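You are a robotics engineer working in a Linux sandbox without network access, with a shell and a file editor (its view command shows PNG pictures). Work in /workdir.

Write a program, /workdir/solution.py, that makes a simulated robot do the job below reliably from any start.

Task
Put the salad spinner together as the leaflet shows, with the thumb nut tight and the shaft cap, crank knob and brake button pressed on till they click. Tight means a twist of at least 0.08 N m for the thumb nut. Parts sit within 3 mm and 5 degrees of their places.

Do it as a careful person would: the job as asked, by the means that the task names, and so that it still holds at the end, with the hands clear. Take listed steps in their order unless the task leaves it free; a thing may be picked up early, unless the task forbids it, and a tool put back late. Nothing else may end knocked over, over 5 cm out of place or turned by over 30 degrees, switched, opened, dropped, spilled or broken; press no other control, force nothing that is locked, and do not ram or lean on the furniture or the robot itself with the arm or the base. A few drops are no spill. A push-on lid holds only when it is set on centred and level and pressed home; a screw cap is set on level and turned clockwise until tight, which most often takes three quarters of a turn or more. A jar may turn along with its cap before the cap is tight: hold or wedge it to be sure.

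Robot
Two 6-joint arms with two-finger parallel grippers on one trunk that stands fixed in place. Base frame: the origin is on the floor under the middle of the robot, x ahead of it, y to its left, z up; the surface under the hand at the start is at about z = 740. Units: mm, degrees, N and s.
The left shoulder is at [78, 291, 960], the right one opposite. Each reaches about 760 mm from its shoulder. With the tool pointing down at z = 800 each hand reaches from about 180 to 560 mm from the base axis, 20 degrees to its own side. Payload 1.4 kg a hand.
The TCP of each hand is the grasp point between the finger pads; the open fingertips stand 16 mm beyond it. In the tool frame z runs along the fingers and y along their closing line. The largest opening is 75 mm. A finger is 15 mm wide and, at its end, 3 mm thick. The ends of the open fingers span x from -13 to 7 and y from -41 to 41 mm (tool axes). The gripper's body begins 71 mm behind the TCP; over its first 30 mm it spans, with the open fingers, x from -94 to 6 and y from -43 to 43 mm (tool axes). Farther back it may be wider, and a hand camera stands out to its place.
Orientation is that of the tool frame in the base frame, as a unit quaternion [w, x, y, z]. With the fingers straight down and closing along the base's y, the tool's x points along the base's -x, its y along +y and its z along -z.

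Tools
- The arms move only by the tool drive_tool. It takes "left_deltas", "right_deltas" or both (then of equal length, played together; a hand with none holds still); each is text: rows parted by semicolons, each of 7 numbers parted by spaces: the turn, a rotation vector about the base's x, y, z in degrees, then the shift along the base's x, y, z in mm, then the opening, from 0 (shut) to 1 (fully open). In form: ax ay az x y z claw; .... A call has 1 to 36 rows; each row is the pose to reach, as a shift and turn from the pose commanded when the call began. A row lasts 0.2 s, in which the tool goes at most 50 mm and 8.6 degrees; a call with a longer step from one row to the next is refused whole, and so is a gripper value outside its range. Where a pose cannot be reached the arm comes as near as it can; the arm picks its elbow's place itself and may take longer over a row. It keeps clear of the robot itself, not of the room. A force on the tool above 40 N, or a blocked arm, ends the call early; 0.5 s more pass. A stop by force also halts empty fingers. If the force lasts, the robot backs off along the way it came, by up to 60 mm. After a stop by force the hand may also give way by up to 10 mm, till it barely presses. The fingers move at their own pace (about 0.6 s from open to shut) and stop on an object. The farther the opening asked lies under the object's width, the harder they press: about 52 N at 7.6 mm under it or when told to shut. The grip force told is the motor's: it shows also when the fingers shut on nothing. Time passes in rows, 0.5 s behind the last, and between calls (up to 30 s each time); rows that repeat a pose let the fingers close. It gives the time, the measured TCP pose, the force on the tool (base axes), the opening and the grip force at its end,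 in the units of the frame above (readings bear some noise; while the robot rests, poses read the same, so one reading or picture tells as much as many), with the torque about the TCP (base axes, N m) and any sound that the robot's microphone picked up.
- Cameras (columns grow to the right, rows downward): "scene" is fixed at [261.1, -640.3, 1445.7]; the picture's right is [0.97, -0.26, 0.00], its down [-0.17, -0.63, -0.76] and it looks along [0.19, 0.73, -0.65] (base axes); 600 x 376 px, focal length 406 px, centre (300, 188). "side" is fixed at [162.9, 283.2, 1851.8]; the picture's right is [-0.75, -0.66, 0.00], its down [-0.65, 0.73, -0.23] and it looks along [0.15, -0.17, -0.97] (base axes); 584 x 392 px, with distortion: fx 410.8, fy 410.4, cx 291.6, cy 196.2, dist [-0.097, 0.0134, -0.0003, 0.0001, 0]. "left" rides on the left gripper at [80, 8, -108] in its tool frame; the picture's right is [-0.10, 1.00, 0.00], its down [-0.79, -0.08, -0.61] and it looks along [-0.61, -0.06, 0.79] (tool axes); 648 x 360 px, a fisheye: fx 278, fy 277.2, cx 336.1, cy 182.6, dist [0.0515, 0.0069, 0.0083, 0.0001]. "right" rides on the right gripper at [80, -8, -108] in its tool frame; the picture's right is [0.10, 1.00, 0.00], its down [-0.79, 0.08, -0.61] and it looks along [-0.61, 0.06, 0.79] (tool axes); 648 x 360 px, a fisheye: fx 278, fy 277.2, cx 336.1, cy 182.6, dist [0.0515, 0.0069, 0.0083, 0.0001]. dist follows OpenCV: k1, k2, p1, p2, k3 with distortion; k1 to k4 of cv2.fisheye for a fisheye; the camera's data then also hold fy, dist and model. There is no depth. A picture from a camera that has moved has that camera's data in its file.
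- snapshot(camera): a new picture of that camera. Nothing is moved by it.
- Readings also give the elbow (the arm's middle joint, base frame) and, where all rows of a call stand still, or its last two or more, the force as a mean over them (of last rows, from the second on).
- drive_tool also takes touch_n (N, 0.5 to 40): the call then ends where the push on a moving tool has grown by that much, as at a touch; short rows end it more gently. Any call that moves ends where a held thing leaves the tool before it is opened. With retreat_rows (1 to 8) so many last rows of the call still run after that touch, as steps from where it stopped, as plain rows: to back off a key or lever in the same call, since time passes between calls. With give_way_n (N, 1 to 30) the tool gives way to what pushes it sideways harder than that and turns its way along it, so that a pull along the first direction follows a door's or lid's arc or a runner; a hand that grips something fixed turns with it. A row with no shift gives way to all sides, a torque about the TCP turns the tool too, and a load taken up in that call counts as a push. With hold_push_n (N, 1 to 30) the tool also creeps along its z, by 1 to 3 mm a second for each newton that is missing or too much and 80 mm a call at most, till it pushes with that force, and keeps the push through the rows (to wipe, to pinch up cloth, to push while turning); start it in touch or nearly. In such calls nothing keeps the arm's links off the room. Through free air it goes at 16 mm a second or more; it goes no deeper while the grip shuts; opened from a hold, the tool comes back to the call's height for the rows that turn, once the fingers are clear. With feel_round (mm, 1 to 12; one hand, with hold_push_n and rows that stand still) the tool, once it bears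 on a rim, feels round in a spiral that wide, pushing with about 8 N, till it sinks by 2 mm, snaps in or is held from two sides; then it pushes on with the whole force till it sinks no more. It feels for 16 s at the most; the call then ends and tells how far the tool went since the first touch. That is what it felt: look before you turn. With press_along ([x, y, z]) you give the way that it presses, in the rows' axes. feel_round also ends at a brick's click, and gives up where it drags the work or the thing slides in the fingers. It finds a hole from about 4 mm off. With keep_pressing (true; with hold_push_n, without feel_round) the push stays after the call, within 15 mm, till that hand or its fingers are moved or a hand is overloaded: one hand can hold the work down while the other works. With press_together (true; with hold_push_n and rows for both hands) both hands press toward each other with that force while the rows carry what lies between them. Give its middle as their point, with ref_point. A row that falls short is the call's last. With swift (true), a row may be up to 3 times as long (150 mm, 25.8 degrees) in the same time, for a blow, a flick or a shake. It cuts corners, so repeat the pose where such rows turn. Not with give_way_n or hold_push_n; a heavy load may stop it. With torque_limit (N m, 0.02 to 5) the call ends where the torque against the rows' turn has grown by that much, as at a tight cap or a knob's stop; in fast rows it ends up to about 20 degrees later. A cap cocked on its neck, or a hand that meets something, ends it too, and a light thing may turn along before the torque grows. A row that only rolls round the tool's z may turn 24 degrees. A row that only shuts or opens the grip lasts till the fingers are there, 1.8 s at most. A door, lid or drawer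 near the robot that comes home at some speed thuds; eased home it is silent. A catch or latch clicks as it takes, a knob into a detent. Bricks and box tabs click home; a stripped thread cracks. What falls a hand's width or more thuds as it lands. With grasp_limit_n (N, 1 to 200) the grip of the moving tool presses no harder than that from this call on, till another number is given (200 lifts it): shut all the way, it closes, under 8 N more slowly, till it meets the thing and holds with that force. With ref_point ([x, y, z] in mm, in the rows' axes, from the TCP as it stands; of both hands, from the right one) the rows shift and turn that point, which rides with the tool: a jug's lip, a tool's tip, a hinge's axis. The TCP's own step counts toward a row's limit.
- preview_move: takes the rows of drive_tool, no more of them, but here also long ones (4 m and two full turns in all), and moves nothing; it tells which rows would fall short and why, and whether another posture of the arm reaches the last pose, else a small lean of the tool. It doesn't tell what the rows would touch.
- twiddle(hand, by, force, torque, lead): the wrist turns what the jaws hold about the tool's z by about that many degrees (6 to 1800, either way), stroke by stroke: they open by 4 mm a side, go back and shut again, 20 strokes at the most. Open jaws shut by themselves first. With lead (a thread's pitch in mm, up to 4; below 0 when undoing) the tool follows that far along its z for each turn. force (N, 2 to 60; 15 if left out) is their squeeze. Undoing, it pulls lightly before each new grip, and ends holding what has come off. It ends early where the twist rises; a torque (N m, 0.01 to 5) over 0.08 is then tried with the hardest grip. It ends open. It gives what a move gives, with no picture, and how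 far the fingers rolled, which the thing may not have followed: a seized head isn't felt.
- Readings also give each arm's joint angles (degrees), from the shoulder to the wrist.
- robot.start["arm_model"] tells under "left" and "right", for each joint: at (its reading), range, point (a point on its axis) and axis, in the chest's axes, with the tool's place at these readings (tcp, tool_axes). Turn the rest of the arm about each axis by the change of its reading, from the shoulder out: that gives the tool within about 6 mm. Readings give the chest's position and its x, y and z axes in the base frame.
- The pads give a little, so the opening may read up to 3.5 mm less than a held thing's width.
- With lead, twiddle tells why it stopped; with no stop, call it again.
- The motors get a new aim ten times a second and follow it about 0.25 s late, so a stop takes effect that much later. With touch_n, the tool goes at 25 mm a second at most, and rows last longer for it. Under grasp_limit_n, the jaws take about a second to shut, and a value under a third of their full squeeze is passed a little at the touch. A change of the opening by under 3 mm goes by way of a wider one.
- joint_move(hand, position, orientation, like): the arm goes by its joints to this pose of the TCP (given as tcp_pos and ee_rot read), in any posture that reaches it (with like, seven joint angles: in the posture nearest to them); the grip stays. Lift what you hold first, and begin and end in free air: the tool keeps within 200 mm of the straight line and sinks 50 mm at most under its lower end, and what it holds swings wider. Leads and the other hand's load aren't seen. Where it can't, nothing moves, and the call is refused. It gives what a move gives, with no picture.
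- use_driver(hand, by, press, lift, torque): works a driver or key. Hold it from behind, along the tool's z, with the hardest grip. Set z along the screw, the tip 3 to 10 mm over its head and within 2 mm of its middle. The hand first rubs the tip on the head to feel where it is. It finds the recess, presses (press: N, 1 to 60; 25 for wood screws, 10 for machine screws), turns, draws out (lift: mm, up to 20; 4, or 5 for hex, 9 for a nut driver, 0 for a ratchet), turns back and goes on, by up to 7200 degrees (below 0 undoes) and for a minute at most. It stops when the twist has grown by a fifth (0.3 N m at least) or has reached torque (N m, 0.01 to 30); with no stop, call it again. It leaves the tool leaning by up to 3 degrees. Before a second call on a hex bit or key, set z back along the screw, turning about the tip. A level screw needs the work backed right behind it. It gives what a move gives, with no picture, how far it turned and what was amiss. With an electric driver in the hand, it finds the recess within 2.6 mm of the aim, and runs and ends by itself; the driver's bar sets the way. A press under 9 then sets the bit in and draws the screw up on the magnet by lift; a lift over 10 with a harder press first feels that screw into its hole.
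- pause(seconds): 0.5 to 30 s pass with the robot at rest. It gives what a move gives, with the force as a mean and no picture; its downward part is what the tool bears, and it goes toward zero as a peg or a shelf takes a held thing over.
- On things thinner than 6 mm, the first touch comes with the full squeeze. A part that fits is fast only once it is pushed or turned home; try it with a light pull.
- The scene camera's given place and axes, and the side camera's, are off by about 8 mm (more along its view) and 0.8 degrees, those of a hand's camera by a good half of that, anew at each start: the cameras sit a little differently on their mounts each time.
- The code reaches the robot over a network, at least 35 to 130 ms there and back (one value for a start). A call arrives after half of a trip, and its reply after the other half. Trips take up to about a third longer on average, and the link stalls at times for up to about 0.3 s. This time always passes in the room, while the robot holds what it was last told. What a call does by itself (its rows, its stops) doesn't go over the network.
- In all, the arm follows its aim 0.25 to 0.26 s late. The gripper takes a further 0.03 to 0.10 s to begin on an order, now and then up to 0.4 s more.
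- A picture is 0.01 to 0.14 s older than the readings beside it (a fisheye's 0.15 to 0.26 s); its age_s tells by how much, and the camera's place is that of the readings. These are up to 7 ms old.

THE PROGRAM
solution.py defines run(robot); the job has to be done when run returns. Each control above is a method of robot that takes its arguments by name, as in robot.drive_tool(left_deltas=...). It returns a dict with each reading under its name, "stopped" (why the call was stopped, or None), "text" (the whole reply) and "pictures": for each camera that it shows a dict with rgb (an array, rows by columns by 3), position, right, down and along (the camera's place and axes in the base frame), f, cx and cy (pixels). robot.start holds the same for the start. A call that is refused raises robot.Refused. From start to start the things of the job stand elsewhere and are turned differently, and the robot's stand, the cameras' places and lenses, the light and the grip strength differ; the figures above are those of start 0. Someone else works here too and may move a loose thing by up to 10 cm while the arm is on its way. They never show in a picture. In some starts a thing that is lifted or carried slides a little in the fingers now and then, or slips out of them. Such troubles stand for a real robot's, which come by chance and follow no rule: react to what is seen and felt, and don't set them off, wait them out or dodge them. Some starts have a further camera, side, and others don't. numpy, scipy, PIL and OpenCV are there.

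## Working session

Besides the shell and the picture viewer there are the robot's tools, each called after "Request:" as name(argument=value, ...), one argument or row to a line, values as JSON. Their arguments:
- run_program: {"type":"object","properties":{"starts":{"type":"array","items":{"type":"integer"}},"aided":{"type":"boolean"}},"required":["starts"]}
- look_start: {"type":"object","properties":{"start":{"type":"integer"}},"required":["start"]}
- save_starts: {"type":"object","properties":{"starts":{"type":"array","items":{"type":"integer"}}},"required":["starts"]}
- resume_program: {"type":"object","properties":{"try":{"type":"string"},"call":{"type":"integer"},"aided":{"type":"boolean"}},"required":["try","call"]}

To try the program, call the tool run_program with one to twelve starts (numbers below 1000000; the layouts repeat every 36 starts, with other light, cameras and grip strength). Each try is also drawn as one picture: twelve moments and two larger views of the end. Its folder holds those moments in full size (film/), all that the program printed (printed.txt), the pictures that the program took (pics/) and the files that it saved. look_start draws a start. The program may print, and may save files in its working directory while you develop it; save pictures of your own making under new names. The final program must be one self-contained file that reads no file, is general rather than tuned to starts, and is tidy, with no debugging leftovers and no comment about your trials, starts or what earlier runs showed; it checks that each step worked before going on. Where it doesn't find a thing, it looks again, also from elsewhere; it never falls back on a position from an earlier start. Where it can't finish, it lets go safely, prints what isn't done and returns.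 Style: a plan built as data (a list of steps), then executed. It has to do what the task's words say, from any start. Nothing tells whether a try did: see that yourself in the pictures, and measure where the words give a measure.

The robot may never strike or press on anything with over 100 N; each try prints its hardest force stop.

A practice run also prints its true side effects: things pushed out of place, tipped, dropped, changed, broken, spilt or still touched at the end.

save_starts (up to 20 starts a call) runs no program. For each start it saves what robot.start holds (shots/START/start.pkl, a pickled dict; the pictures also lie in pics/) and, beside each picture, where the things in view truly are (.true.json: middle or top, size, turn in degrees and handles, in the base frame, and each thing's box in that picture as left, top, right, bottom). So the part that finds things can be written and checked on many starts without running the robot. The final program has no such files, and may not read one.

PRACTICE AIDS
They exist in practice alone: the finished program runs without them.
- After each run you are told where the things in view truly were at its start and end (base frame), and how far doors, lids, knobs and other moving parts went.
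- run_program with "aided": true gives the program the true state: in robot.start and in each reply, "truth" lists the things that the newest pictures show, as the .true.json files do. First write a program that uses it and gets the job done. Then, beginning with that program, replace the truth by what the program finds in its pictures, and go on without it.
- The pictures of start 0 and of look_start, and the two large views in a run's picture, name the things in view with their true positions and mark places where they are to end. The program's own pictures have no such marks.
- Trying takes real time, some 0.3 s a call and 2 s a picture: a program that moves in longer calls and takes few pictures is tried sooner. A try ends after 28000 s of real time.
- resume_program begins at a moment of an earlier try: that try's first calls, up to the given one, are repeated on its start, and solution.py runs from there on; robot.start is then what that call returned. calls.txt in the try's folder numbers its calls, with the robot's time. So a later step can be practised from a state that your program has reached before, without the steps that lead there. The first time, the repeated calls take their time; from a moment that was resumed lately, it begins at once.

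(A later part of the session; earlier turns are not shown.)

```bash
cd /workdir && sed -n 1,52p src/p4_world.py; cat src/p5_arms.py src/p6_plan.py
```

```text
# ---------------------------------------------------------------- finding things

SIDES = ('left', 'right')
STRAY, STRAY_RANGE = np.array([.14, .09, .09, .1, .1, .1]), 25.
COLOUR = {'bowl': 'tinted', 'basket': 'green', 'disc': 'yellow', 'lid': 'white', 'wheel': 'red', 'gear': 'red',
          'cap': 'green', 'nut': 'black', 'knob': 'white', 'button': 'orange'}
LARGE = ('lid', 'disc', 'basket', 'bowl')
SMALL = ('wheel', 'gear', 'cap', 'nut', 'knob', 'button')
TOOTHED, TUMBLING = ('wheel', 'gear'), SMALL[1:]
CELL = 3.
# For the search from above: the height of the part's mark, and (inner radius, outer radius, weight) of rings.
PATTERN = {
    'lid': (11, [(0, 88, 1), (102, 118, -1)]), 'disc': (10, [(0, 72, 1), (88, 104, -1)]),
    'basket': (45, [(0, 65, 1), (105, 125, -1)]), 'bowl': (1, [(57, 74, 1), (25, 48, -.6), (88, 100, -.4)]),
    'wheel': (10, [(0, 27, 1), (43, 52, -1)]), 'gear': (8, [(0, 11, 1), (22, 30, -1)]),
    'cap': (9, [(0, 8, 1), (19, 26, -1)]), 'nut': (9, [(0, 10, 1), (20, 27, -1)]),
    'knob': (31, [(0, 7, 1), (15, 22, -1)]), 'button': (8, [(0, 10, 1), (21, 28, -1)])}


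def window(inner, outer):
    half = int(outer / CELL) + 1
    distance = CELL * np.hypot(*np.ogrid[-half:half + 1, -half:half + 1])
    inside = ((distance >= inner) & (distance <= outer)).astype(np.float32)
    return inside / inside.sum()


class World:
    """Where the parts are and how the arms' readings err."""

    def __init__(self):
        self.belief, self.bodies, self.stances = Belief(), {}, {}
        self.count, self.gains = 0, {side: np.ones(3) for side in SIDES}
        for side in SIDES:
            self.belief.reset((side, 'mount'), [3, 3, 5.5, .35, .35, .35])
            self.belief.reset((side, 'zero'), np.full(6, 1.8))
            self.belief.reset((side, 'base'), np.full(3, 6.))
            self.belief.reset((side, 'sag'), [0, .03, .04, .3, .35, .3], [0, .055, .02, .5, .7, .5])

    def note(self, stances):
        """Takes note of the arms' postures for a picture."""
        for side, stance in stances.items():
            earlier = self.stances.get(side)
            way = 1e3 if earlier is None else norm(stance.joints - earlier.joints)
            if way < .15:
                stance.stray = earlier.stray
            else:
                self.count += 1
                stance.stray = 'stray', self.count
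                if earlier is None:
                    self.belief.reset(stance.stray, STRAY)
                else:
                    self.belief.follow(stance.stray, earlier.stray, .93 * math.exp(-way / STRAY_RANGE), STRAY)
# ---------------------------------------------------------------- the arms

FULL_OPENING = 75.
LAG = np.array([.18, .45, .3, .2, .2, .2])
PRELOAD = np.array([.9, 1.3, 1.3, 1.1, 1., 1.])


class Slip(Trouble):
    """A held part has left the fingers."""


class Arm:
    """One arm. Joint angles are as read; tool poses are true ones, by what the world believes."""

    def __init__(self, robot, world, side, readings):
        self.robot, self.world, self.side, self.readings = robot, world, side, readings
        self.chain = Chain(readings['arm_model'][side], readings['chest position'])
        self.aim, self.opening, self.held, self.held_width = self.read, FULL_OPENING, None, 0.
        self.lead, self.trim = np.zeros(6), np.zeros(6)

    @property
    def read(self):
        axes = Rotation.from_quat(np.roll(self.readings[self.side + '_ee_rot'], -1)).as_matrix()
        return pose(self.readings[self.side + '_tcp_pos'], axes)

    @property
    def joints(self):
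        return self.chain.joints(self.read)

    @property
    def width(self):
        return self.readings[self.side + '_width']

    @property
    def tool(self):
        return self.tool_at(self.joints)

    def errors(self, joints):
        belief, last = self.world.belief, self.world.stances.get(self.side)
        errors = belief[self.side, 'zero'] + belief[self.side, 'sag'] * self.chain.weight_torques(joints)
        if last is None:
            return errors
        return errors + belief[last.stray] * np.exp(-norm(joints - last.joints) / STRAY_RANGE)[..., None]

    def tool_at(self, joints):
        return shifted(self.chain.tool(joints + self.errors(joints)), self.world.belief[self.side, 'base'])

    def joints_for(self, tool, rough=False):
        true = self.chain.joints(shifted(tool, -self.world.belief[self.side, 'base']))
        guess = true - self.world.belief[self.side, 'zero']
        return guess if rough else true - self.errors(guess)

    def outward(self, place):
        return heading(place - self.chain.base)

    def call(self, control, **arguments):
        try:
            reply = getattr(self.robot, control)(**arguments)
        except self.robot.Refused as refusal:
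            raise Trouble(f'the robot refused a move: {refusal}') from None
        self.readings.update(reply)
        if self.held and self.opening == 0 and self.width < self.held_width - 5:
            self.aim = None
            raise Slip(f'the {self.held} slipped out')
        return reply

    def relax(self):
        """Makes the measured pose the commanded one, which takes the load off."""
        read, self.lead, self.trim = self.read, np.zeros(6), np.zeros(6)
        self.call('joint_move', hand=self.side, position=read[:3, 3].tolist(),
                  orientation=np.roll(Rotation.from_matrix(read[:3, :3]).as_quat(), 1).tolist(),
                  like=list(self.readings[self.side + '_joint angles']))
        self.aim = read

    def drive(self, poses, origin, **options):
        rows = np.c_[turn_of(poses[:, :3, :3] @ origin[:3, :3].T), poses[:, :3, 3] - origin[:3, 3],
                     np.full(len(poses), self.opening / FULL_OPENING)]
        text = ';'.join(' '.join(f'{value:.3f}' for value in row) for row in rows)
        self.aim = None
        return self.call('drive_tool', **{self.side + '_deltas': text}, **options)

    def rows_along(self, path):
        """Poses to command along a path of joint angles, with the joints' friction made up for."""
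        rows = []
        for start, end in zip([self.joints, *path], path):
            tools = self.chain.tool(np.linspace(start, end, 9))
            effort = 8 * max(norm(np.diff(tools[:, :3, 3], axis=0)).max() / 38,
                             norm(turn_of(tools[1:, :3, :3] @ np.swapaxes(tools[:-1, :3, :3], 1, 2))).max() / 7)
            parts = np.linspace(0, 1, 2 if effort <= 1 else math.ceil(1.5 * effort) + 1)[1:]
            parts -= .5 * np.sin(2 * np.pi * parts) / (2 * np.pi)
            self.lead = np.where(abs(end - start) > .15, LAG * np.sign(end - start), self.lead)
            rows += list(start + np.outer(parts, end - start) + self.lead + self.trim)
        return self.chain.tool(np.array(rows))

    def follow(self, path):
        if self.aim is None:
            self.relax()
        poses = self.rows_along([*path, path[-1]])
        for part in np.array_split(poses, math.ceil(len(poses) / 16)):
            reply = self.drive(part, self.aim)
            if reply['stopped'] or 'out of reach' in reply['text']:
                raise Trouble(f'the {self.side} arm did not get through')
            self.aim = part[-1]

    def glide(self, target, height):
        """Goes straight up or down by a height to the target, as far as the arm reaches."""
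        ways = np.linspace(-height, 0, math.ceil(abs(height) / 12) + 1)[1:]
        path = self.joints_for(shifted(target, np.outer(ways, Z)))
        path = path[np.minimum.accumulate(self.chain.margin(path)) > -4]
        if len(path):
            self.follow(path)

    def rise(self, height):
        self.glide(shifted(self.tool, Z * height), height)

    def settle(self, target, tolerance):
        """Comes to the target with every joint moving as it would on the way further down."""
        goal = self.joints_for(target)
        if self.chain.margin(goal) < -4:
            raise Trouble(f'the {self.side} arm does not reach')
        sinking = self.joints_for(shifted(target, -Z)) - goal
        backs = np.where(sinking > -.002, 1, -1) * np.maximum(PRELOAD, np.outer(range(6, 40, 2), abs(sinking)))
        back = backs[np.argmax(self.tool_at(goal - backs)[:, 2, 3] > target[2, 3] + 5)]
        for _ in range(6):
            self.follow(goal - np.outer([1, 1, .7, .45, .25, .1, .02, 0], back))
            miss = (self.tool - target)[:3, 3]
            if norm(miss[:2]) < tolerance and abs(miss[2]) < 2:
                return
            self.trim += .7 * (goal - self.joints)

    def swing(self, centre, degrees):
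        """The joint path that turns the tool about the upright through a point."""
        angles = np.linspace(0, degrees, math.ceil(abs(degrees) / 6) + 1)[1:]
        return self.joints_for(spun(self.tool, centre, about(Z, angles)))

    def press(self, force, rows=10, path=None, **options):
        """Pushes straight down with a force, standing still or along a path."""
        here = self.read
        lower = self.chain.tool(self.joints_for(shifted(self.tool, -5 * Z)))
        if path is None:
            poses = np.array([here] * rows)
        else:
            origin = self.chain.tool(self.joints + self.lead + self.trim)
            poses, here = self.rows_along(path), origin
        return self.drive(poses, here, hold_push_n=force, press_along=unit((lower - self.read)[:3, 3]).tolist(),
                          **options)

    def set_fingers(self, opening, **options):
        if self.aim is None:
            self.relax()
        aim, self.opening = self.aim, min(opening, FULL_OPENING)
        self.drive(aim[None], aim, **options)
        self.aim = aim


# ---------------------------------------------------------------- planning

TIP = np.array([1.5, 0, 11.5])
PITCHES = np.array([-28, -20, -10, 0, 8, 16, 24, 31, 37, 42, 47.])
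FINGER_SKIN = {way: np.r_[shape.corners, shape.solids[0].edges[::2, 0], shape.solids[1].edges[:, 0]]
               for way, shape in FINGERS.items()}
PALM_SKIN = np.concatenate([solid.skin() for solid in PALM.solids])
HAND_BALLS = np.array([[0, 30, -15, 25], [0, -30, -15, 25], [-25, 40, -55, 40], [-25, -40, -55, 40],
                       [-44, 0, -100, 55], [40, 0, -115, 15], [86, 0, -116, 25]], float)
LINK_RADIUS = 45.


@dataclass(frozen=True)
class Site:
    """Where a part is gripped: a point, the width there, the squeeze, and the ways to close on it."""
    point: tuple
    width: float
    force: float
    ways: tuple = tuple(range(0, 360, 15))


SITES = {
    'basket': [Site((0, 0, 42), 20, 40)], 'disc': [Site((0, 0, 18), 12, 40)],
    'lid': [Site((*HANDLE, 20), 16, 50, (90, 270)), Site((*STUD, 20), 8, 50)],
    'wheel': [Site((0, 0, 18), 18, 35)], 'gear': [Site((0, 0, 7.5), 28.5, 20)], 'cap': [Site((0, 0, 8), 20, 40)],
    'nut': [Site((0, 0, 8.5), 24, 25)], 'knob': [Site((0, 0, 20), 18, 40)], 'button': [Site((0, 0, 7.5), 26, 40)]}


@dataclass
class Move:
    """One way to take a part somewhere: grasp is the tool's pose on the part."""
    cost: float
    arm: Arm
    site: Site
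    grasp: np.ndarray
    goal: np.ndarray


def grasp_at(point, ways, pitches):
    return pose(point, tool_axes(ways, pitches)) @ pose(-TIP)


def balls(arm, joints):
    """Balls along the links and round the hand: centres and radii."""
    points, _, tool = arm.chain.links(joints + arm.world.belief[arm.side, 'zero'])
    centres = [points[..., i:i + 1, :] * (1 - part) + points[..., i + 1:i + 2, :] * part
               for i, parts in ((1, (.5, .75, 1)), (2, (.25, .5, .75, 1)), (3, (1,))) for part in parts]
    return (np.concatenate(centres + [carry(tool, HAND_BALLS[:, :3])], -2),
            np.r_[[LINK_RADIUS] * len(centres), HAND_BALLS[:, 3]])


def strain(arm, joints):
    """How awkward postures are; infinite where they cannot be taken."""
    margin = arm.chain.margin(joints)
    cost = (8 * ramp(-margin, -14, -3) ** 2 + ((joints[..., 4] - 90) / 45) ** 2 + (joints[..., 5] / 80) ** 2
            + 3 * ramp(-joints[..., 2], -50, -25) + 6 * ramp(joints[..., 2], 135, 155))
    return np.where((margin > 3) & (joints[..., 2] < 158), cost, np.inf)


class Room:
    """What one arm has to keep clear of."""

    def __init__(self, arm, other=None, without=()):
        self.arm, world = arm, arm.world
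        self.frames = {name: world.frame(name) for name, body in world.bodies.items()
                       if body.carrier not in SIDES and name not in without}
        self.other = None if other is None else balls(other, other.joints)

    def gaps(self, points):
        flat = points.reshape(-1, 3)
        gaps = flat[:, 2] - 900 if not self.frames else np.full(len(flat), 90.)
        for name, frame in self.frames.items():
            near = np.flatnonzero(norm(flat - frame[:3, 3]) < SHAPES[name].extent + (1e3 if name == 'board' else 110))
            local = (flat[near] - frame[:3, 3]) @ frame[:3, :3]
            gaps[near] = np.minimum.reduce([gaps[near]] + [piece.gap(local) for piece in BULK[name]])
        return gaps.reshape(points.shape[:-1])

    def other_gaps(self, points):
        if self.other is None:
            return np.full(points.shape[:-1], 1e3)
        return (norm(points[..., None, :] - self.other[0]) - self.other[1]).min(-1)

    def clearances(self, tools, joints, opening, load=np.zeros((0, 3))):
        """For each pose, the gaps round the hand, its load and the links; fingertips count 4 mm thinner."""
        hand = np.concatenate([skin + Y * way * opening / 2 for way, skin in FINGER_SKIN.items()] + [PALM_SKIN])
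        centres, radii = balls(self.arm, joints)
        links = radii == LINK_RADIUS
        return np.concatenate([self.gaps(carry(tools, hand)) + 4 * (hand[:, 2] > 8), self.gaps(carry(tools, load)),
                               self.gaps(centres[..., links, :]) - LINK_RADIUS,
                               self.other_gaps(centres) - radii - 15], -1)

    def crowding(self, tools, opening, lifts=(0,), least=4.5):
        """A cost for standing close to things, at poses and above them; infinite where the hand would touch."""
        cost = np.zeros(len(tools))
        for lift in lifts:
            live = np.flatnonzero(np.isfinite(cost))
            if len(live):
                raised = shifted(tools[live], Z * lift)
                joints = self.arm.joints_for(raised, rough=True)
                gaps = self.clearances(raised, joints, opening)
                cost[live] += np.where((gaps.min(1) > least) & (self.arm.chain.margin(joints) > 1),
                                       (np.maximum(least + 9 - gaps, 0) ** 2).sum(1) / 400, np.inf)
        return cost

    def climb(self, tool, level):
        """Joint angles from a pose up to a level, drawn in where the arm would not reach straight up."""
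        inward = -unit((tool[:3, 3] - self.arm.chain.base) * [1, 1, 0])
        changes = grid(range(0, 100, 8), range(0, 25, 6))
        changes = changes[np.argsort(changes @ [1, 2.5])]
        path = [self.arm.joints_for(tool)]
        for lift in np.linspace(0, level - tool[2, 3], max(0, math.ceil((level - tool[2, 3]) / 28)) + 1)[1:]:
            options = pose(tool[:3, 3] + Z * lift + np.outer(changes[:, 0], inward),
                           about(np.cross(Z, inward), changes[:, 1]) @ tool[:3, :3])
            joints = self.arm.joints_for(options)
            reached = self.arm.chain.margin(joints) > 1
            if reached.any():
                path.append(joints[reached.argmax()])
        return path

    def route(self, goal, opening, load=np.zeros((0, 3))):
        """A joint path to a pose: up, across and down, as low as leaves room."""
        start, routes = self.arm.tool, []
        for level in range(int(min(start[2, 3], goal[2, 3])), 1060, 30):
            path = self.climb(start, level) + self.climb(goal, level)[::-1]
            joints = np.concatenate([np.linspace(a, b, 2 + int(abs(b - a).max() / 1.5)) for a, b in zip(path, path[1:])])
            tools = self.arm.tool_at(joints)
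            gaps = self.clearances(tools, joints, opening, load).min(1)
            gone = np.r_[0, np.cumsum(norm(np.diff(carry(tools, HAND_BALLS[:, :3]), axis=0)).max(1))]
            wanted = np.minimum.reduce([np.full(len(gaps), 25.)] + [
                gap - 2 + .3 * np.maximum(way - 25, 0) for gap, way in ((gaps[0], gone), (gaps[-1], gone[-1] - gone))])
            if (gaps >= wanted).all():
                return path[1:]
            routes.append(((gaps - np.minimum(wanted, 10)).min(), path[1:]))
        spare, path = max(routes, key=lambda route: route[0])
        if spare < -3:
            raise Trouble(f'no free way for the {self.arm.side} arm')
        return path

    def view(self, point, distance, earlier=()):
        """The cost and the pose of the best look at a point, from another side than the earlier eyes."""
        ways, pitches, lengths = grid(range(-90, 91, 15), range(-10, 51, 10), (distance, distance + 35)).T
        tools = pose(point, tool_axes(ways + self.arm.outward(point), pitches)) @ pose(
            -np.outer(lengths, Z) - 22 * X)
        eyes = carry(tools, [[80, 0, -108]])[:, 0]
        cost = strain(self.arm, self.arm.joints_for(tools, rough=True)) + ((pitches - 10) / 25) ** 2 + lengths / 25
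        for eye in earlier:
            cost += 10 * ramp(unit(eyes - point) @ unit(eye - point), .55, 1)
        best = np.argsort(cost)[:70]
        lines = point + unit(eyes[best] - point)[:, None] * np.arange(30, 170, 7.)[:, None]
        hidden = np.minimum(self.gaps(lines), self.other_gaps(lines) + 10).min(1)
        cost = cost[best] + self.crowding(tools[best], FULL_OPENING, least=20) + 12 * ramp(-hidden, -10, 0)
        return cost.min(), tools[best[cost.argmin()]]

    def grasps(self, name, frame, site, flips):
        """The grasps on a part at a pose that this arm can take: costs, grasps and their pitches."""
        ways, pitches = grid(site.ways, np.arange(-180, 180, 7.5) if flips else PITCHES).T
        grasps = grasp_at(site.point, ways, pitches)
        tools = frame @ grasps
        slant = tilt_of(-tools[:, :3, 2])
        cost = strain(self.arm, self.arm.joints_for(tools, rough=True)) + (tools[:, 2, 1] / .15) ** 2
        able = np.flatnonzero(np.isfinite(cost) & (slant < 52) & (abs(tools[:, 2, 1]) < .45))
        self.frames[name] = frame
        cost = cost[able] + self.crowding(tools[able], site.width + GRIP_ROOM, (0, 14, 34))
        del self.frames[name]
        order = np.argsort(cost)[:np.isfinite(cost).sum()]
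        if name not in ONE_WAY:
            order = order[np.unique(pitches[able][order], return_index=True)[1]]
        return cost[order], grasps[able][order], pitches[able][order]

    def best(self, site, cost, grasps, goals, lifts):
        """The cheapest of the pairs of a grasp and a goal that leaves room for the hand."""
        tools = goals @ grasps
        cost = cost + strain(self.arm, self.arm.joints_for(tools, rough=True))
        order = np.argsort(cost)[:np.isfinite(cost).sum()]
        for some in np.array_split(order[:600], max(1, len(order[:600]) // 60)):
            total = cost[some] + self.crowding(tools[some], site.width + RELEASE_ROOM, lifts)
            if np.isfinite(total).any():
                pick = some[total.argmin()]
                return Move(total.min(), self.arm, site, grasps[pick], goals[pick])
        return None


GRIP_ROOM, RELEASE_ROOM = 20., 13.
ONE_WAY = ('lid', 'wheel')


def cheapest(moves):
    return min((move for move in moves if move), key=lambda move: move.cost, default=None)


class Planner:
    """Chooses the arm, the grasp and, where one move will not do, a place to set the part down."""

    def __init__(self, arms, name, tried):
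        self.name, self.tried, self.world = name, tried, arms[0].world
        self.rooms = [Room(arm, without=[name]) for arm in arms]

    def holds(self, frame, flips=False):
        for room, site in product(self.rooms, SITES[self.name]):
            cost, grasps, pitches = room.grasps(self.name, frame, site, flips)
            for move in self.tried:
                if move.arm is room.arm and move.site == site:
                    cost = cost + 4 * ramp(grasps[:, :3, 2] @ move.grasp[:3, 2], .9, 1)
            if len(cost):
                yield room, site, cost + (site.width < 10) * 2, grasps, pitches

    def direct(self, frame, goals, costs, lift):
        moves = []
        for room, site, cost, grasps, pitches in self.holds(frame):
            cost = cost + ((pitches - 8) / 22) ** 2
            one, other = grid(range(len(cost)), range(len(goals))).astype(int).T
            moves.append(room.best(site, cost[one] + costs[other], grasps[one], goals[other], (0, lift)))
        return cheapest(moves)

    def free_spots(self, frame, count):
        """Well spread places on the board with room for the part and a hand."""
        room, radius = self.rooms[0], SHAPES[self.name].radius
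        spots = carry(room.frames['board'], grid(np.arange(BOARD_FRONT + radius + 22, 90, 15), range(-370, 371, 15), [0]))
        space = np.min([norm((spots - other[:3, 3])[:, :2]) - SHAPES[name].radius
                        for name, other in room.frames.items() if name != 'board'], axis=0) - radius
        stretch = norm(spots[:, :2] - [[[60, 300]], [[60, -300]]])
        cost = np.where(space > 15, 6 * ramp(-space, -70, -15) + norm(spots - frame[:3, 3]) / 250
                        + (abs(stretch - 420) / 80).min(0) + ramp(stretch.max(0), 500, 650), np.inf)
        chosen = []
        while len(chosen) < count and np.isfinite(cost.min()):
            chosen.append((cost.min(), spots[cost.argmin()]))
            cost[norm(spots - chosen[-1][1]) < 65] = np.inf
        return chosen

    def set_down(self, holds, spot):
        """The best move to a spot: the part comes to stand there, or else to lie on its side."""
        moves, shape = [], SHAPES[self.name]
        steady = {'knob': 14, 'wheel': 12}.get(self.name, 33 if self.name in TUMBLING else 5)
        for room, site, cost, grasps, pitches in holds:
            one, pitch, way = grid(range(len(cost)), PITCHES, range(-105, 106, 15)).T
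            one = one.astype(int)
            tilt = abs(wrapped(pitch - pitches[one]))
            price = cost[one] + ((pitch - 8) / 25) ** 2 + np.where(
                tilt <= steady, 6 * (tilt / steady) ** 2, 40 + ((tilt - 90) / 7) ** 2)
            keep = (tilt <= steady) | ((abs(tilt - 90) < 19) & (self.name in TUMBLING))
            axes = tool_axes(way[keep] + room.arm.outward(spot), pitch[keep]) @ np.swapaxes(
                grasps[one[keep], :3, :3], 1, 2)
            places = spot - axes[:, :, 2] * [1, 1, 0] * shape.height / 2
            places[:, 2] -= (axes[:, 2] @ SKIN[self.name].T).min(1) - 1.5
            moves.append(room.best(site, price[keep], grasps[one[keep]], pose(places, axes), (0, 30)))
        return cheapest(moves)

    def by_way_of(self, frame, goals, costs, lift):
        """The best first move, where the part has to be set down and taken anew."""
        holds, moves = list(self.holds(frame, self.name in TUMBLING)), []
        for cost, spot in self.free_spots(frame, 7):
            move = self.set_down(holds, spot)
            if move:
                axes = move.goal[:3, :3]
                onward = None
                if tilt_of(axes[:, 2]) < 45:
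                    onward = self.direct(pose(spot, between(axes[:, 2], Z) @ axes), goals, costs, lift)
                move.cost += cost + (onward.cost if onward else 40)
                moves.append(move)
        return cheapest(moves)
```

```bash
cd /workdir && cat src/p7_task.py
```

```text
# ---------------------------------------------------------------- the job

@dataclass(frozen=True)
class Step:
    """A part goes to a seat on its host. It first touches entry mm above that and waits at hover mm."""
    part: str
    host: str
    seat: tuple
    entry: float
    hover: float
    finish: str


PLAN = [
    Step('basket', 'bowl', (0, 0, 8.4), 12, 45, 'set'),
    Step('disc', 'bowl', (0, 0, 77), 7, 28, 'set'),
    Step('lid', 'bowl', (0, 0, 87), 8, 42, 'set'),
    Step('gear', 'disc', (0, 0, 21.5), 20.5, 28, 'key'),
    Step('cap', 'disc', (0, 0, 34), 8, 16, 'click'),
    Step('wheel', 'lid', (*STUD, 12), 31, 39, 'mesh'),
    Step('nut', 'lid', (*STUD, 33), 10, 18, 'screw'),
    Step('knob', 'wheel', (*CRANK_PIN, 11), 13, 21, 'click'),
    Step('button', 'lid', (*PEG, 11.2), 8, 16, 'click'),
]
ATTEMPTS = 9
PARK = (200, 500, 1000, 50, 0)
SURVEYS = [[(250, 380, 980, 10, 0), (350, 420, 980, -40, 10), (470, 260, 960, -10, 25), (380, 120, 985, 30, 8),
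            (340, 50, 980, -40, 18)],
           [(330, 480, 990, 30, 10), (400, 330, 1000, 0, 15), (260, 200, 980, -25, 0), (430, 60, 980, -20, 30)]]
THREAD_CAUGHT = 6.5


def stand(side, x, y, z, yaw, pitch):
    way = 1 if side == 'left' else -1
    return pose((x, y * way, z), tool_axes(yaw * way, pitch))


class Builder:
    """Carries out the plan."""

    def __init__(self, robot):
        self.world, readings = World(), dict(robot.start)
        self.arms = [Arm(robot, self.world, side, readings) for side in SIDES]
        self.first_pictures = robot.start['pictures']
        self.unsure, self.close_ups, self.tried, self.parked = set(SMALL), [], [], set()

    # -------- moving and looking

    def other(self, arm):
        return self.arms[arm is self.arms[0]]

    def frame(self, name):
        body = self.world.bodies[name]
        return self.arms[SIDES.index(body.carrier)].tool @ body.rest if body.carrier in SIDES else self.world.frame(name)

    def travel(self, arm, goal, opening=None, alone=True):
        if alone:
            self.park(self.other(arm))
        self.parked.discard(arm)
        load = carry(self.world.bodies[arm.held].rest, SKIN[arm.held]) if arm.held else np.zeros((0, 3))
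        path = Room(arm, self.other(arm)).route(goal, max(arm.width, opening or 0), load)
        arm.opening, arm.trim = arm.opening if opening is None else opening, np.zeros(6)
        arm.follow(path)

    def park(self, arm):
        if arm not in self.parked:
            self.travel(arm, stand(arm.side, *PARK), FULL_OPENING, alone=False)
            self.parked.add(arm)

    def picture(self, arm, data=None):
        data = data or arm.call('snapshot', camera=arm.side)['pictures'][arm.side]
        stances = self.world.note({a.side: Stance(a.side, a.chain, a.read, a.width) for a in self.arms})
        return Picture(data, arm.side, stances, self.world.gains[arm.side])

    def survey(self, stands):
        pictures = []
        for arm in self.arms:
            for place in stands:
                self.travel(arm, stand(arm.side, *place), FULL_OPENING)
                pictures.append(self.picture(arm))
        return pictures

    def get_bearings(self):
        pictures = [self.picture(arm, self.first_pictures[arm.side]) for arm in self.arms]
        for stands in SURVEYS:
            pictures += self.survey(stands)
            before = self.world.belief.copy()
            try:
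                self.world.calibrate(pictures)
                break
            except Trouble:
                self.world.belief, self.world.bodies = before, {}
        else:
            raise Trouble('the large parts were not found')
        for name in SMALL:
            score, foot = self.world.search(name, pictures)[0]
            if score > .3:
                options = self.world.rests(name, foot)[:None if name == 'wheel' else 1]
                self.world.accept(self.world.choose(name, pictures, options, reach=6)[0])

    def glance(self, point, distance, earlier=()):
        """A picture of a point from the arm that gets the best view of it."""
        eyes = [self.world.sight(picture).eye for picture in earlier]
        views = [(*Room(arm).view(point, distance, eyes), arm) for arm in self.arms]
        cost, goal, arm = min(views, key=lambda view: view[0] + 3 * (view[2] in self.parked))
        if not np.isfinite(cost):
            raise Trouble('there is no room for a look')
        self.travel(arm, goal, FULL_OPENING)
        return self.picture(arm)

    def watch(self, arm, point):
        """Brings the other arm where it sees a point from the side; returns the arms that see it."""
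        watcher = self.other(arm)
        cost, goal = Room(watcher, arm).view(point, 125, [carry(arm.tool, [80, 0, -108])])
        if np.isfinite(cost):
            self.travel(watcher, goal, FULL_OPENING, alone=False)
        return [arm, watcher][:1 + int(np.isfinite(cost))]

    def update(self, pictures, without=()):
        """Fits what is known to new pictures. Things that have left their places are sought nearby."""
        world = self.world
        names = [name for name in world.bodies if name not in without and name not in self.unsure]
        names += [(arm.side, way) for arm in self.arms for way in FINGERS if not arm.held]
        fit = world.fit(pictures, names)
        top = self.top()
        gone = [name for name in names if name in COLOUR and (name == top or world.root(name) == name != 'bowl')
                and fit.expected.get(name, 0) > 14 and fit.share(name) < .25]
        if gone:
            fit = world.fit(pictures, [name for name in names if name not in world.bodies
                                       or world.root(name) not in map(world.root, gone)])
        world.accept(fit)
        for name in gone:
            self.seek(name, pictures)
        return fit

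    def top(self):
        """The uppermost large part of what has been built."""
        return next(name for name in LARGE if self.world.root(name) == 'bowl')

    def seek(self, name, pictures):
        """Looks for a thing round its last place, and takes note if it has moved. Tells whether it was seen."""
        world = self.world
        known = name in world.bodies
        score, foot = world.search(name, pictures, world.middle(name) if known else None)[0]
        if score < (.2 if name == 'bowl' else .45):
            return False
        if not known or norm(foot - world.middle(name) * [1, 1, 0] - foot * Z) > 4 + SHAPES[name].radius / 5:
            root = world.root(name) if known else name
            world.put(root, pose(foot, world.frame(root)[:3, :3] if root == 'bowl' else np.eye(3)), [8, 8, .3, .2, .2, 0])
            self.unsure.add(root)
            self.close_ups = []
        return True

    def locate(self, name):
        """Looks at a loose part, or at what has been built, from several sides until its pose is certain."""
        world, self.close_ups = self.world, []
        seen = self.top() if name == 'bowl' else name
        self.unsure.add(name)
        hidden = [other for other in world.bodies if world.root(other) == name]
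        distance, misses = 115 if name in LARGE else 55, 0
        for _ in range(8):
            if name not in world.bodies or misses > 1:
                pictures, misses = self.survey(SURVEYS[len(self.tried) % 2]), 0
                self.update(pictures, hidden)
                if name != 'bowl':
                    world.bodies.pop(name, None)
                if not self.seek(seen, pictures):
                    break
            picture = self.glance(world.middle(seen), 160 if misses else distance, self.close_ups)
            self.update([picture], hidden)
            if not self.seek(seen, [picture]):
                misses += 1
                continue
            self.close_ups = self.close_ups[-2:] + [picture]
            if len(self.close_ups) > 1 and self.identify(name, seen, self.close_ups):
                self.unsure.discard(name)
                return
        raise Trouble(f'the {name} was not found')

    def identify(self, name, seen, pictures):
        """Works out how a thing lies; tells whether the pictures leave no doubt."""
        world, before = self.world, self.world.bodies[name]
        foot = world.search(seen, pictures, world.middle(seen), 40)[0][1]
        if name == 'bowl':
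            world.put(name, pose(foot, before.rest[:3, :3]), [10, 10, .3, .2, .2, 0])
            if seen == 'lid':
                world.turn_to('lid', world.find_handle(pictures, world.frame('lid')))
                world.belief.loosen('lid', 8 * np.eye(6)[5])
            fit, lead = world.fit(pictures, {name, seen}, (16, 10, 6, 4, 2.5, 1.5, 1.5)), 1
        else:
            options = world.rests(name, foot)
            if name == 'lid':
                options = [(world.find_handle(pictures, rest), *others) for rest, *others in options]
            fit, lead = world.choose(name, pictures, options, reach=16 if name in LARGE else 10)
        if fit.share(seen) < (.35 if name in LARGE else .45) or (lead < .08 and len(pictures) < 3):
            world.bodies[name] = before
            return False
        world.accept(fit)
        self.tell_ends(name, pictures)
        return True

    def tell_ends(self, name, pictures):
        """Settles what the outline leaves open: which end is the top, or where the wheel's pin is."""
        world = self.world
        if name == 'wheel':
            world.turn_to(name, world.find_pin(pictures, world.frame(name)))
        elif name == 'gear' and world.frame(name)[:3, 2] @ [-.3, 0, 1] < 0:
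            world.turn_over(name)
        elif name in TUMBLING[1:] and world.upside_down(name, pictures):
            world.turn_over(name)

    # -------- taking and setting down

    def goals(self, step):
        """The poses in which a part may end, and what speaks against each."""
        yaws = np.arange(0, 360, 15) + 7
        goals = self.world.frame(step.host) @ pose(step.seat, about(Z, yaws))
        spots = {'lid': ((STUD, 1), (PEG, .3)), 'wheel': ((CRANK_PIN, .3),)}.get(step.part, ())
        costs = np.zeros(len(goals))
        for spot, weight in spots:
            stretch = np.min([norm((carry(goals, [[*spot, 0]])[:, 0] - arm.chain.base)[:, :2]) for arm in self.arms], 0)
            costs += weight * (np.maximum(stretch - 470, 0) / 32) ** 2
        return goals, costs - costs.min()

    def choose_move(self, step):
        """The next move for a part, and whether it ends on the seat."""
        planner, frame = Planner(self.arms, step.part, self.tried), self.world.frame(step.part)
        goals, costs = self.goals(step)
        direct = planner.direct(frame, goals, costs, step.hover)
        if direct and direct.cost < 22:
            return direct, True
        detour = planner.by_way_of(frame, goals, costs, step.hover)
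        if direct and (not detour or direct.cost < detour.cost + 4):
            return direct, True
        if not detour:
            raise Trouble(f'the {step.part} cannot be gripped')
        return detour, False

    def take(self, name, move):
        world, arm, site = self.world, move.arm, move.site
        self.tried.append(move)
        planned = world.frame(name)
        pin = 'basket' if name == 'basket' else None
        top = carry(planned, SKIN[name] if not pin else BULK[pin][2].skin())[:, 2].max()
        lift = top + 14 - carry(planned, site.point)[2]
        self.travel(arm, shifted(planned @ move.grasp, Z * lift), site.width + GRIP_ROOM)
        world.belief.loosen(name, [.5, .5, .2, 0, 0, 0])
        picture = self.picture(arm)
        share = self.update([picture]).share(name)
        if name not in self.unsure and name in SMALL:
            self.tell_ends(name, self.close_ups + [picture])
        if share < .35 or name in self.unsure or norm(turn_of(world.frame(name)[:3, :3] @ planned[:3, :3].T)) > 20:
            self.unsure.add(name)
            raise Trouble(f'the {name} does not lie as it seemed')
        target = world.frame(name) @ move.grasp
        arm.settle(shifted(target, Z * lift), 1.2)
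        arm.glide(target, -lift)
        arm.set_fingers(0, grasp_limit_n=site.force)
        self.unsure.add(name)
        if not -4.5 < arm.width - site.width < 3:
            arm.set_fingers(site.width + GRIP_ROOM)
            arm.rise(lift)
            raise Trouble(f'the fingers missed the {name}')
        rest = inverse(arm.tool) @ world.frame(name)
        world.put(name, shifted(rest, -Y * carry(rest, site.point)[1]),
                  [.8, .8, .8, 1.5, 1.5, min(SHAPES[name].period, 5)], arm.side)
        arm.held, arm.held_width = name, arm.width
        self.unsure.discard(name)
        arm.rise(lift + 12)

    def let_go(self, arm, lift):
        name, frame = arm.held, self.frame(arm.held)
        arm.held = None
        self.world.put(name, frame, [2, 2, 2, 3, 3, min(SHAPES[name].period, 6)])
        self.unsure.add(name)
        arm.set_fingers(arm.held_width + RELEASE_ROOM + 1)
        arm.rise(lift)

    def set_down(self, arm, goal):
        target = goal @ inverse(self.world.bodies[arm.held].rest)
        self.travel(arm, shifted(target, 24 * Z))
        arm.glide(target, -24)
        self.let_go(arm, 40)

    # -------- mounting

    def seat(self, step):
        """The pose on the seat that is nearest to the part's own."""
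        host, axes = self.world.frame(step.host), self.frame(step.part)[:3, :3]
        seat = pose(carry(host, step.seat), between(axes[:, 2], host[:3, 2]) @ axes)
        if step.finish == 'mesh' and self.world.root(step.part) in SIDES:
            gear, pitch = self.world.frame('gear'), SHAPES['wheel'].period
            line = heading(seat[:3, 3] - gear[:3, 3])
            phase = (line - heading(gear[:3, 0])) / SHAPES['gear'].period
            seat = seat @ pose(axes=about(Z, wrapped(line + 180 - (.5 - phase) * pitch - heading(seat[:3, 0]), pitch)))
        return seat

    def above_seat(self, step):
        return (self.frame(step.part) - self.seat(step))[2, 3]

    def jostled(self):
        """Allows for what a touch may have done to the things built so far."""
        for name, spread in (('bowl', [1, 1, 0, 0, 0, 0]), ('lid', [.2, .2, .1, .1, .1, 2]),
                             ('gear', [0, 0, 0, 0, 0, 5]), ('wheel', [0, 0, 0, 0, 0, 2])):
            if name in self.world.bodies and self.world.root(name) == 'bowl':
                self.world.belief.loosen(name, spread)

    def see_in_hand(self, step, pictures):
        """Finds the held part and its host in pictures."""
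        world, name = self.world, step.part
        if self.update(pictures, [name]).share(self.top()) < .2 or 'bowl' in self.unsure:
            self.unsure.add('bowl')
            raise Trouble('the bowl is not where it was')
        world.belief.loosen(name, [.4, .4, .4, .7, .7, min(SHAPES[name].period, 2)])
        fit = world.fit(pictures, [name])
        if fit.share(name) < .55:
            body = world.bodies[name]
            twists = (-12, 0, 12) if name == 'gear' else (0,)
            options = [(spun(body.rest, TIP, about(Y, swing)) @ pose(axes=about(Z, twist)),
                        [3, 3, 3, 5, 5, min(SHAPES[name].period, 5)], abs(swing) / 400)
                       for swing, twist in product((0, -12, 12, -25, 25), twists)]
            fit = world.choose(name, pictures, options, body.carrier)[0]
        if fit.share(name) < .3:
            raise Trouble(f'the {name} does not sit in the hand as it should')
        world.accept(fit)

    def line_up(self, arm, step, eyes):
        """Brings the held part right over its seat; returns the tool's pose there."""
        tolerance = 1. if step.finish == 'set' else .55
        for again in range(5):
            self.see_in_hand(step, [self.picture(eye) for eye in eyes])
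            target = shifted(self.seat(step), Z * step.hover) @ inverse(self.world.bodies[step.part].rest)
            miss = norm((self.frame(step.part) - self.seat(step))[:2, 3])
            skew = norm(turn_of(target[:3, :3] @ arm.tool[:3, :3].T))
            if again and miss < tolerance and skew < 1.5:
                break
            if skew > 25:
                raise Trouble(f'the {step.part} has turned in the hand')
            arm.settle(target, tolerance)
            if again and miss < 2 and skew < 3:
                break
            eyes = eyes if miss > 8 or skew > 5 else eyes[:1]
        return target

    def sink(self, arm, step, hover):
        """Lowers the part until it bears, feeling for the way in where it stands on something."""
        free = step.hover - step.entry - 2
        arm.glide(shifted(hover, -Z * free), -free)
        self.jostled()
        arm.press(3, rows=8 + round(step.entry / 3))
        if self.above_seat(step) > step.entry - 2.5:
            arm.press(8, rows=4, feel_round=4)
            arm.press(3, rows=6)
        for sweep in {'key': (35, -70, 70, -70), 'mesh': (6, -12, 12, -12)}.get(step.finish, ()):
            if self.above_seat(step) > 3:
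                arm.press(3, path=arm.swing(self.frame(step.part)[:3, 3], sweep))
        if self.above_seat(step) > {'click': step.entry - 2, 'screw': step.entry - 2}.get(step.finish, 3):
            arm.relax()
            arm.rise(step.hover - self.above_seat(step))
            return False
        return True

    def click(self, arm):
        for force in (14, 22, 30):
            if arm.press(force, rows=14).get('heard'):
                return True
        return False

    def mount(self, arm, step, goal):
        self.travel(arm, shifted(goal, Z * step.hover) @ inverse(self.world.bodies[step.part].rest))
        eyes = self.watch(arm, goal[:3, 3] + Z * step.entry)
        for _ in range(3):
            if self.sink(arm, step, self.line_up(arm, step, eyes)):
                break
        else:
            raise Trouble(f'the {step.part} does not go on')
        clicked = step.finish != 'click' or self.click(arm)
        arm.relax()
        self.let_go(arm, 45)
        self.check(step, [self.picture(eye) for eye in eyes])
        if not clicked:
            raise Trouble(f'the {step.part} did not click')

    def check(self, step, pictures):
        """Makes sure in pictures that a part is on its seat, and from then on counts it with its host."""
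        world, name = self.world, step.part
        self.update(pictures, [name])
        seat, lifts = inverse(world.frame(step.host)) @ self.seat(step), (0, THREAD_CAUGHT, step.entry)
        twists = np.arange(3) * SHAPES[name].period / 3 if name in TOOTHED else (0,)
        options = [(seat @ pose(Z * lift, about(Z, wrapped(twist, SHAPES[name].period or 1))),
                    [1.5, 1.5, 2, 1.5, 1.5, min(SHAPES[name].period, 5)], 0) for lift, twist in product(lifts, twists)]
        fit = world.choose(name, pictures, options, step.host, reach=4)[0]
        off = inverse(seat) @ world.bodies[name].rest @ nudge(fit.belief[name])
        world.accept(fit)
        highest = THREAD_CAUGHT + 1.8 if step.finish == 'screw' else 2.2
        if fit.share(name) < .3 or norm(off[:2, 3]) > 2.5 or off[2, 3] > highest or tilt_of(off[:3, 2]) > 4:
            world.put(name, world.frame(name), [2, 2, 2, 3, 3, min(SHAPES[name].period, 6)])
            if fit.share(name) > .45:
                self.unsure.discard(name)
            raise Trouble(f'the {name} is not on its seat')
        world.put(name, seat @ pose(off[:3, 3] * Z * (step.finish == 'screw'), about(Z, heading(off[:3, 0]))),
                  [.5, .5, .5, .3, .3, min(SHAPES[name].period, 2)], step.host)
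        self.unsure.discard(name)

    def tighten(self, step):
        raise Trouble('not written')

    def recover(self):
        """Frees the hands after a mishap."""
        for arm in self.arms:
            arm.aim = None
            if arm.held and arm.width < arm.held_width - 5:
                name, below = arm.held, self.frame(arm.held)[:3, 3]
                arm.held, arm.opening = None, FULL_OPENING
                self.world.put(name, pose(np.r_[below[:2], self.world.ground(below, True)]), [8, 8, 1, 1, 1, 0])
                self.unsure.add(name)
                arm.rise(30)
            elif arm.held:
                planner, frame = Planner([arm], arm.held, []), self.frame(arm.held)
                grasp, site = inverse(self.world.bodies[arm.held].rest), self.tried[-1].site
                pitch = np.degrees(np.arctan2(-grasp[2, 0], -grasp[2, 2]))
                holds = [(planner.rooms[0], site, np.zeros(1), grasp[None], np.array([pitch]))]
                move = cheapest(planner.set_down(holds, spot) for _, spot in planner.free_spots(frame, 5))
                if move:
                    self.set_down(arm, move.goal)

    def carry_out(self, step):
        self.tried, trouble = [], None
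        for _ in range(ATTEMPTS):
            try:
                if trouble:
                    self.recover()
                if step.part not in self.world.bodies or self.world.bodies[step.part].carrier != step.host:
                    for name in ('bowl', step.part):
                        if name in self.unsure:
                            self.locate(name)
                    move, last = self.choose_move(step)
                    self.take(step.part, move)
                    if not last:
                        self.set_down(move.arm, move.goal)
                        self.tried, trouble = [], None
                        continue
                    self.mount(move.arm, step, move.goal)
                if step.finish == 'screw':
                    self.tighten(step)
                return
            except Trouble as latest:
                trouble = latest
                print(f'{step.part}: {trouble}')
        raise trouble or Trouble(f'the {step.part} could not be brought to its seat')


def run(robot):
    builder, done = Builder(robot), 0
    try:
        builder.get_bearings()
        for step in PLAN:
            builder.carry_out(step)
            done += 1
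        print('The salad spinner is put together.')
    except Trouble as trouble:
        print(f'Stopped, because {trouble}. Not done:', ', '.join(step.part for step in PLAN[done:]))
    for tidy in (builder.recover, *(lambda arm=arm: builder.park(arm) for arm in builder.arms)):
        try:
            tidy()
        except Trouble as trouble:
            print(f'While clearing the hands: {trouble}')
```

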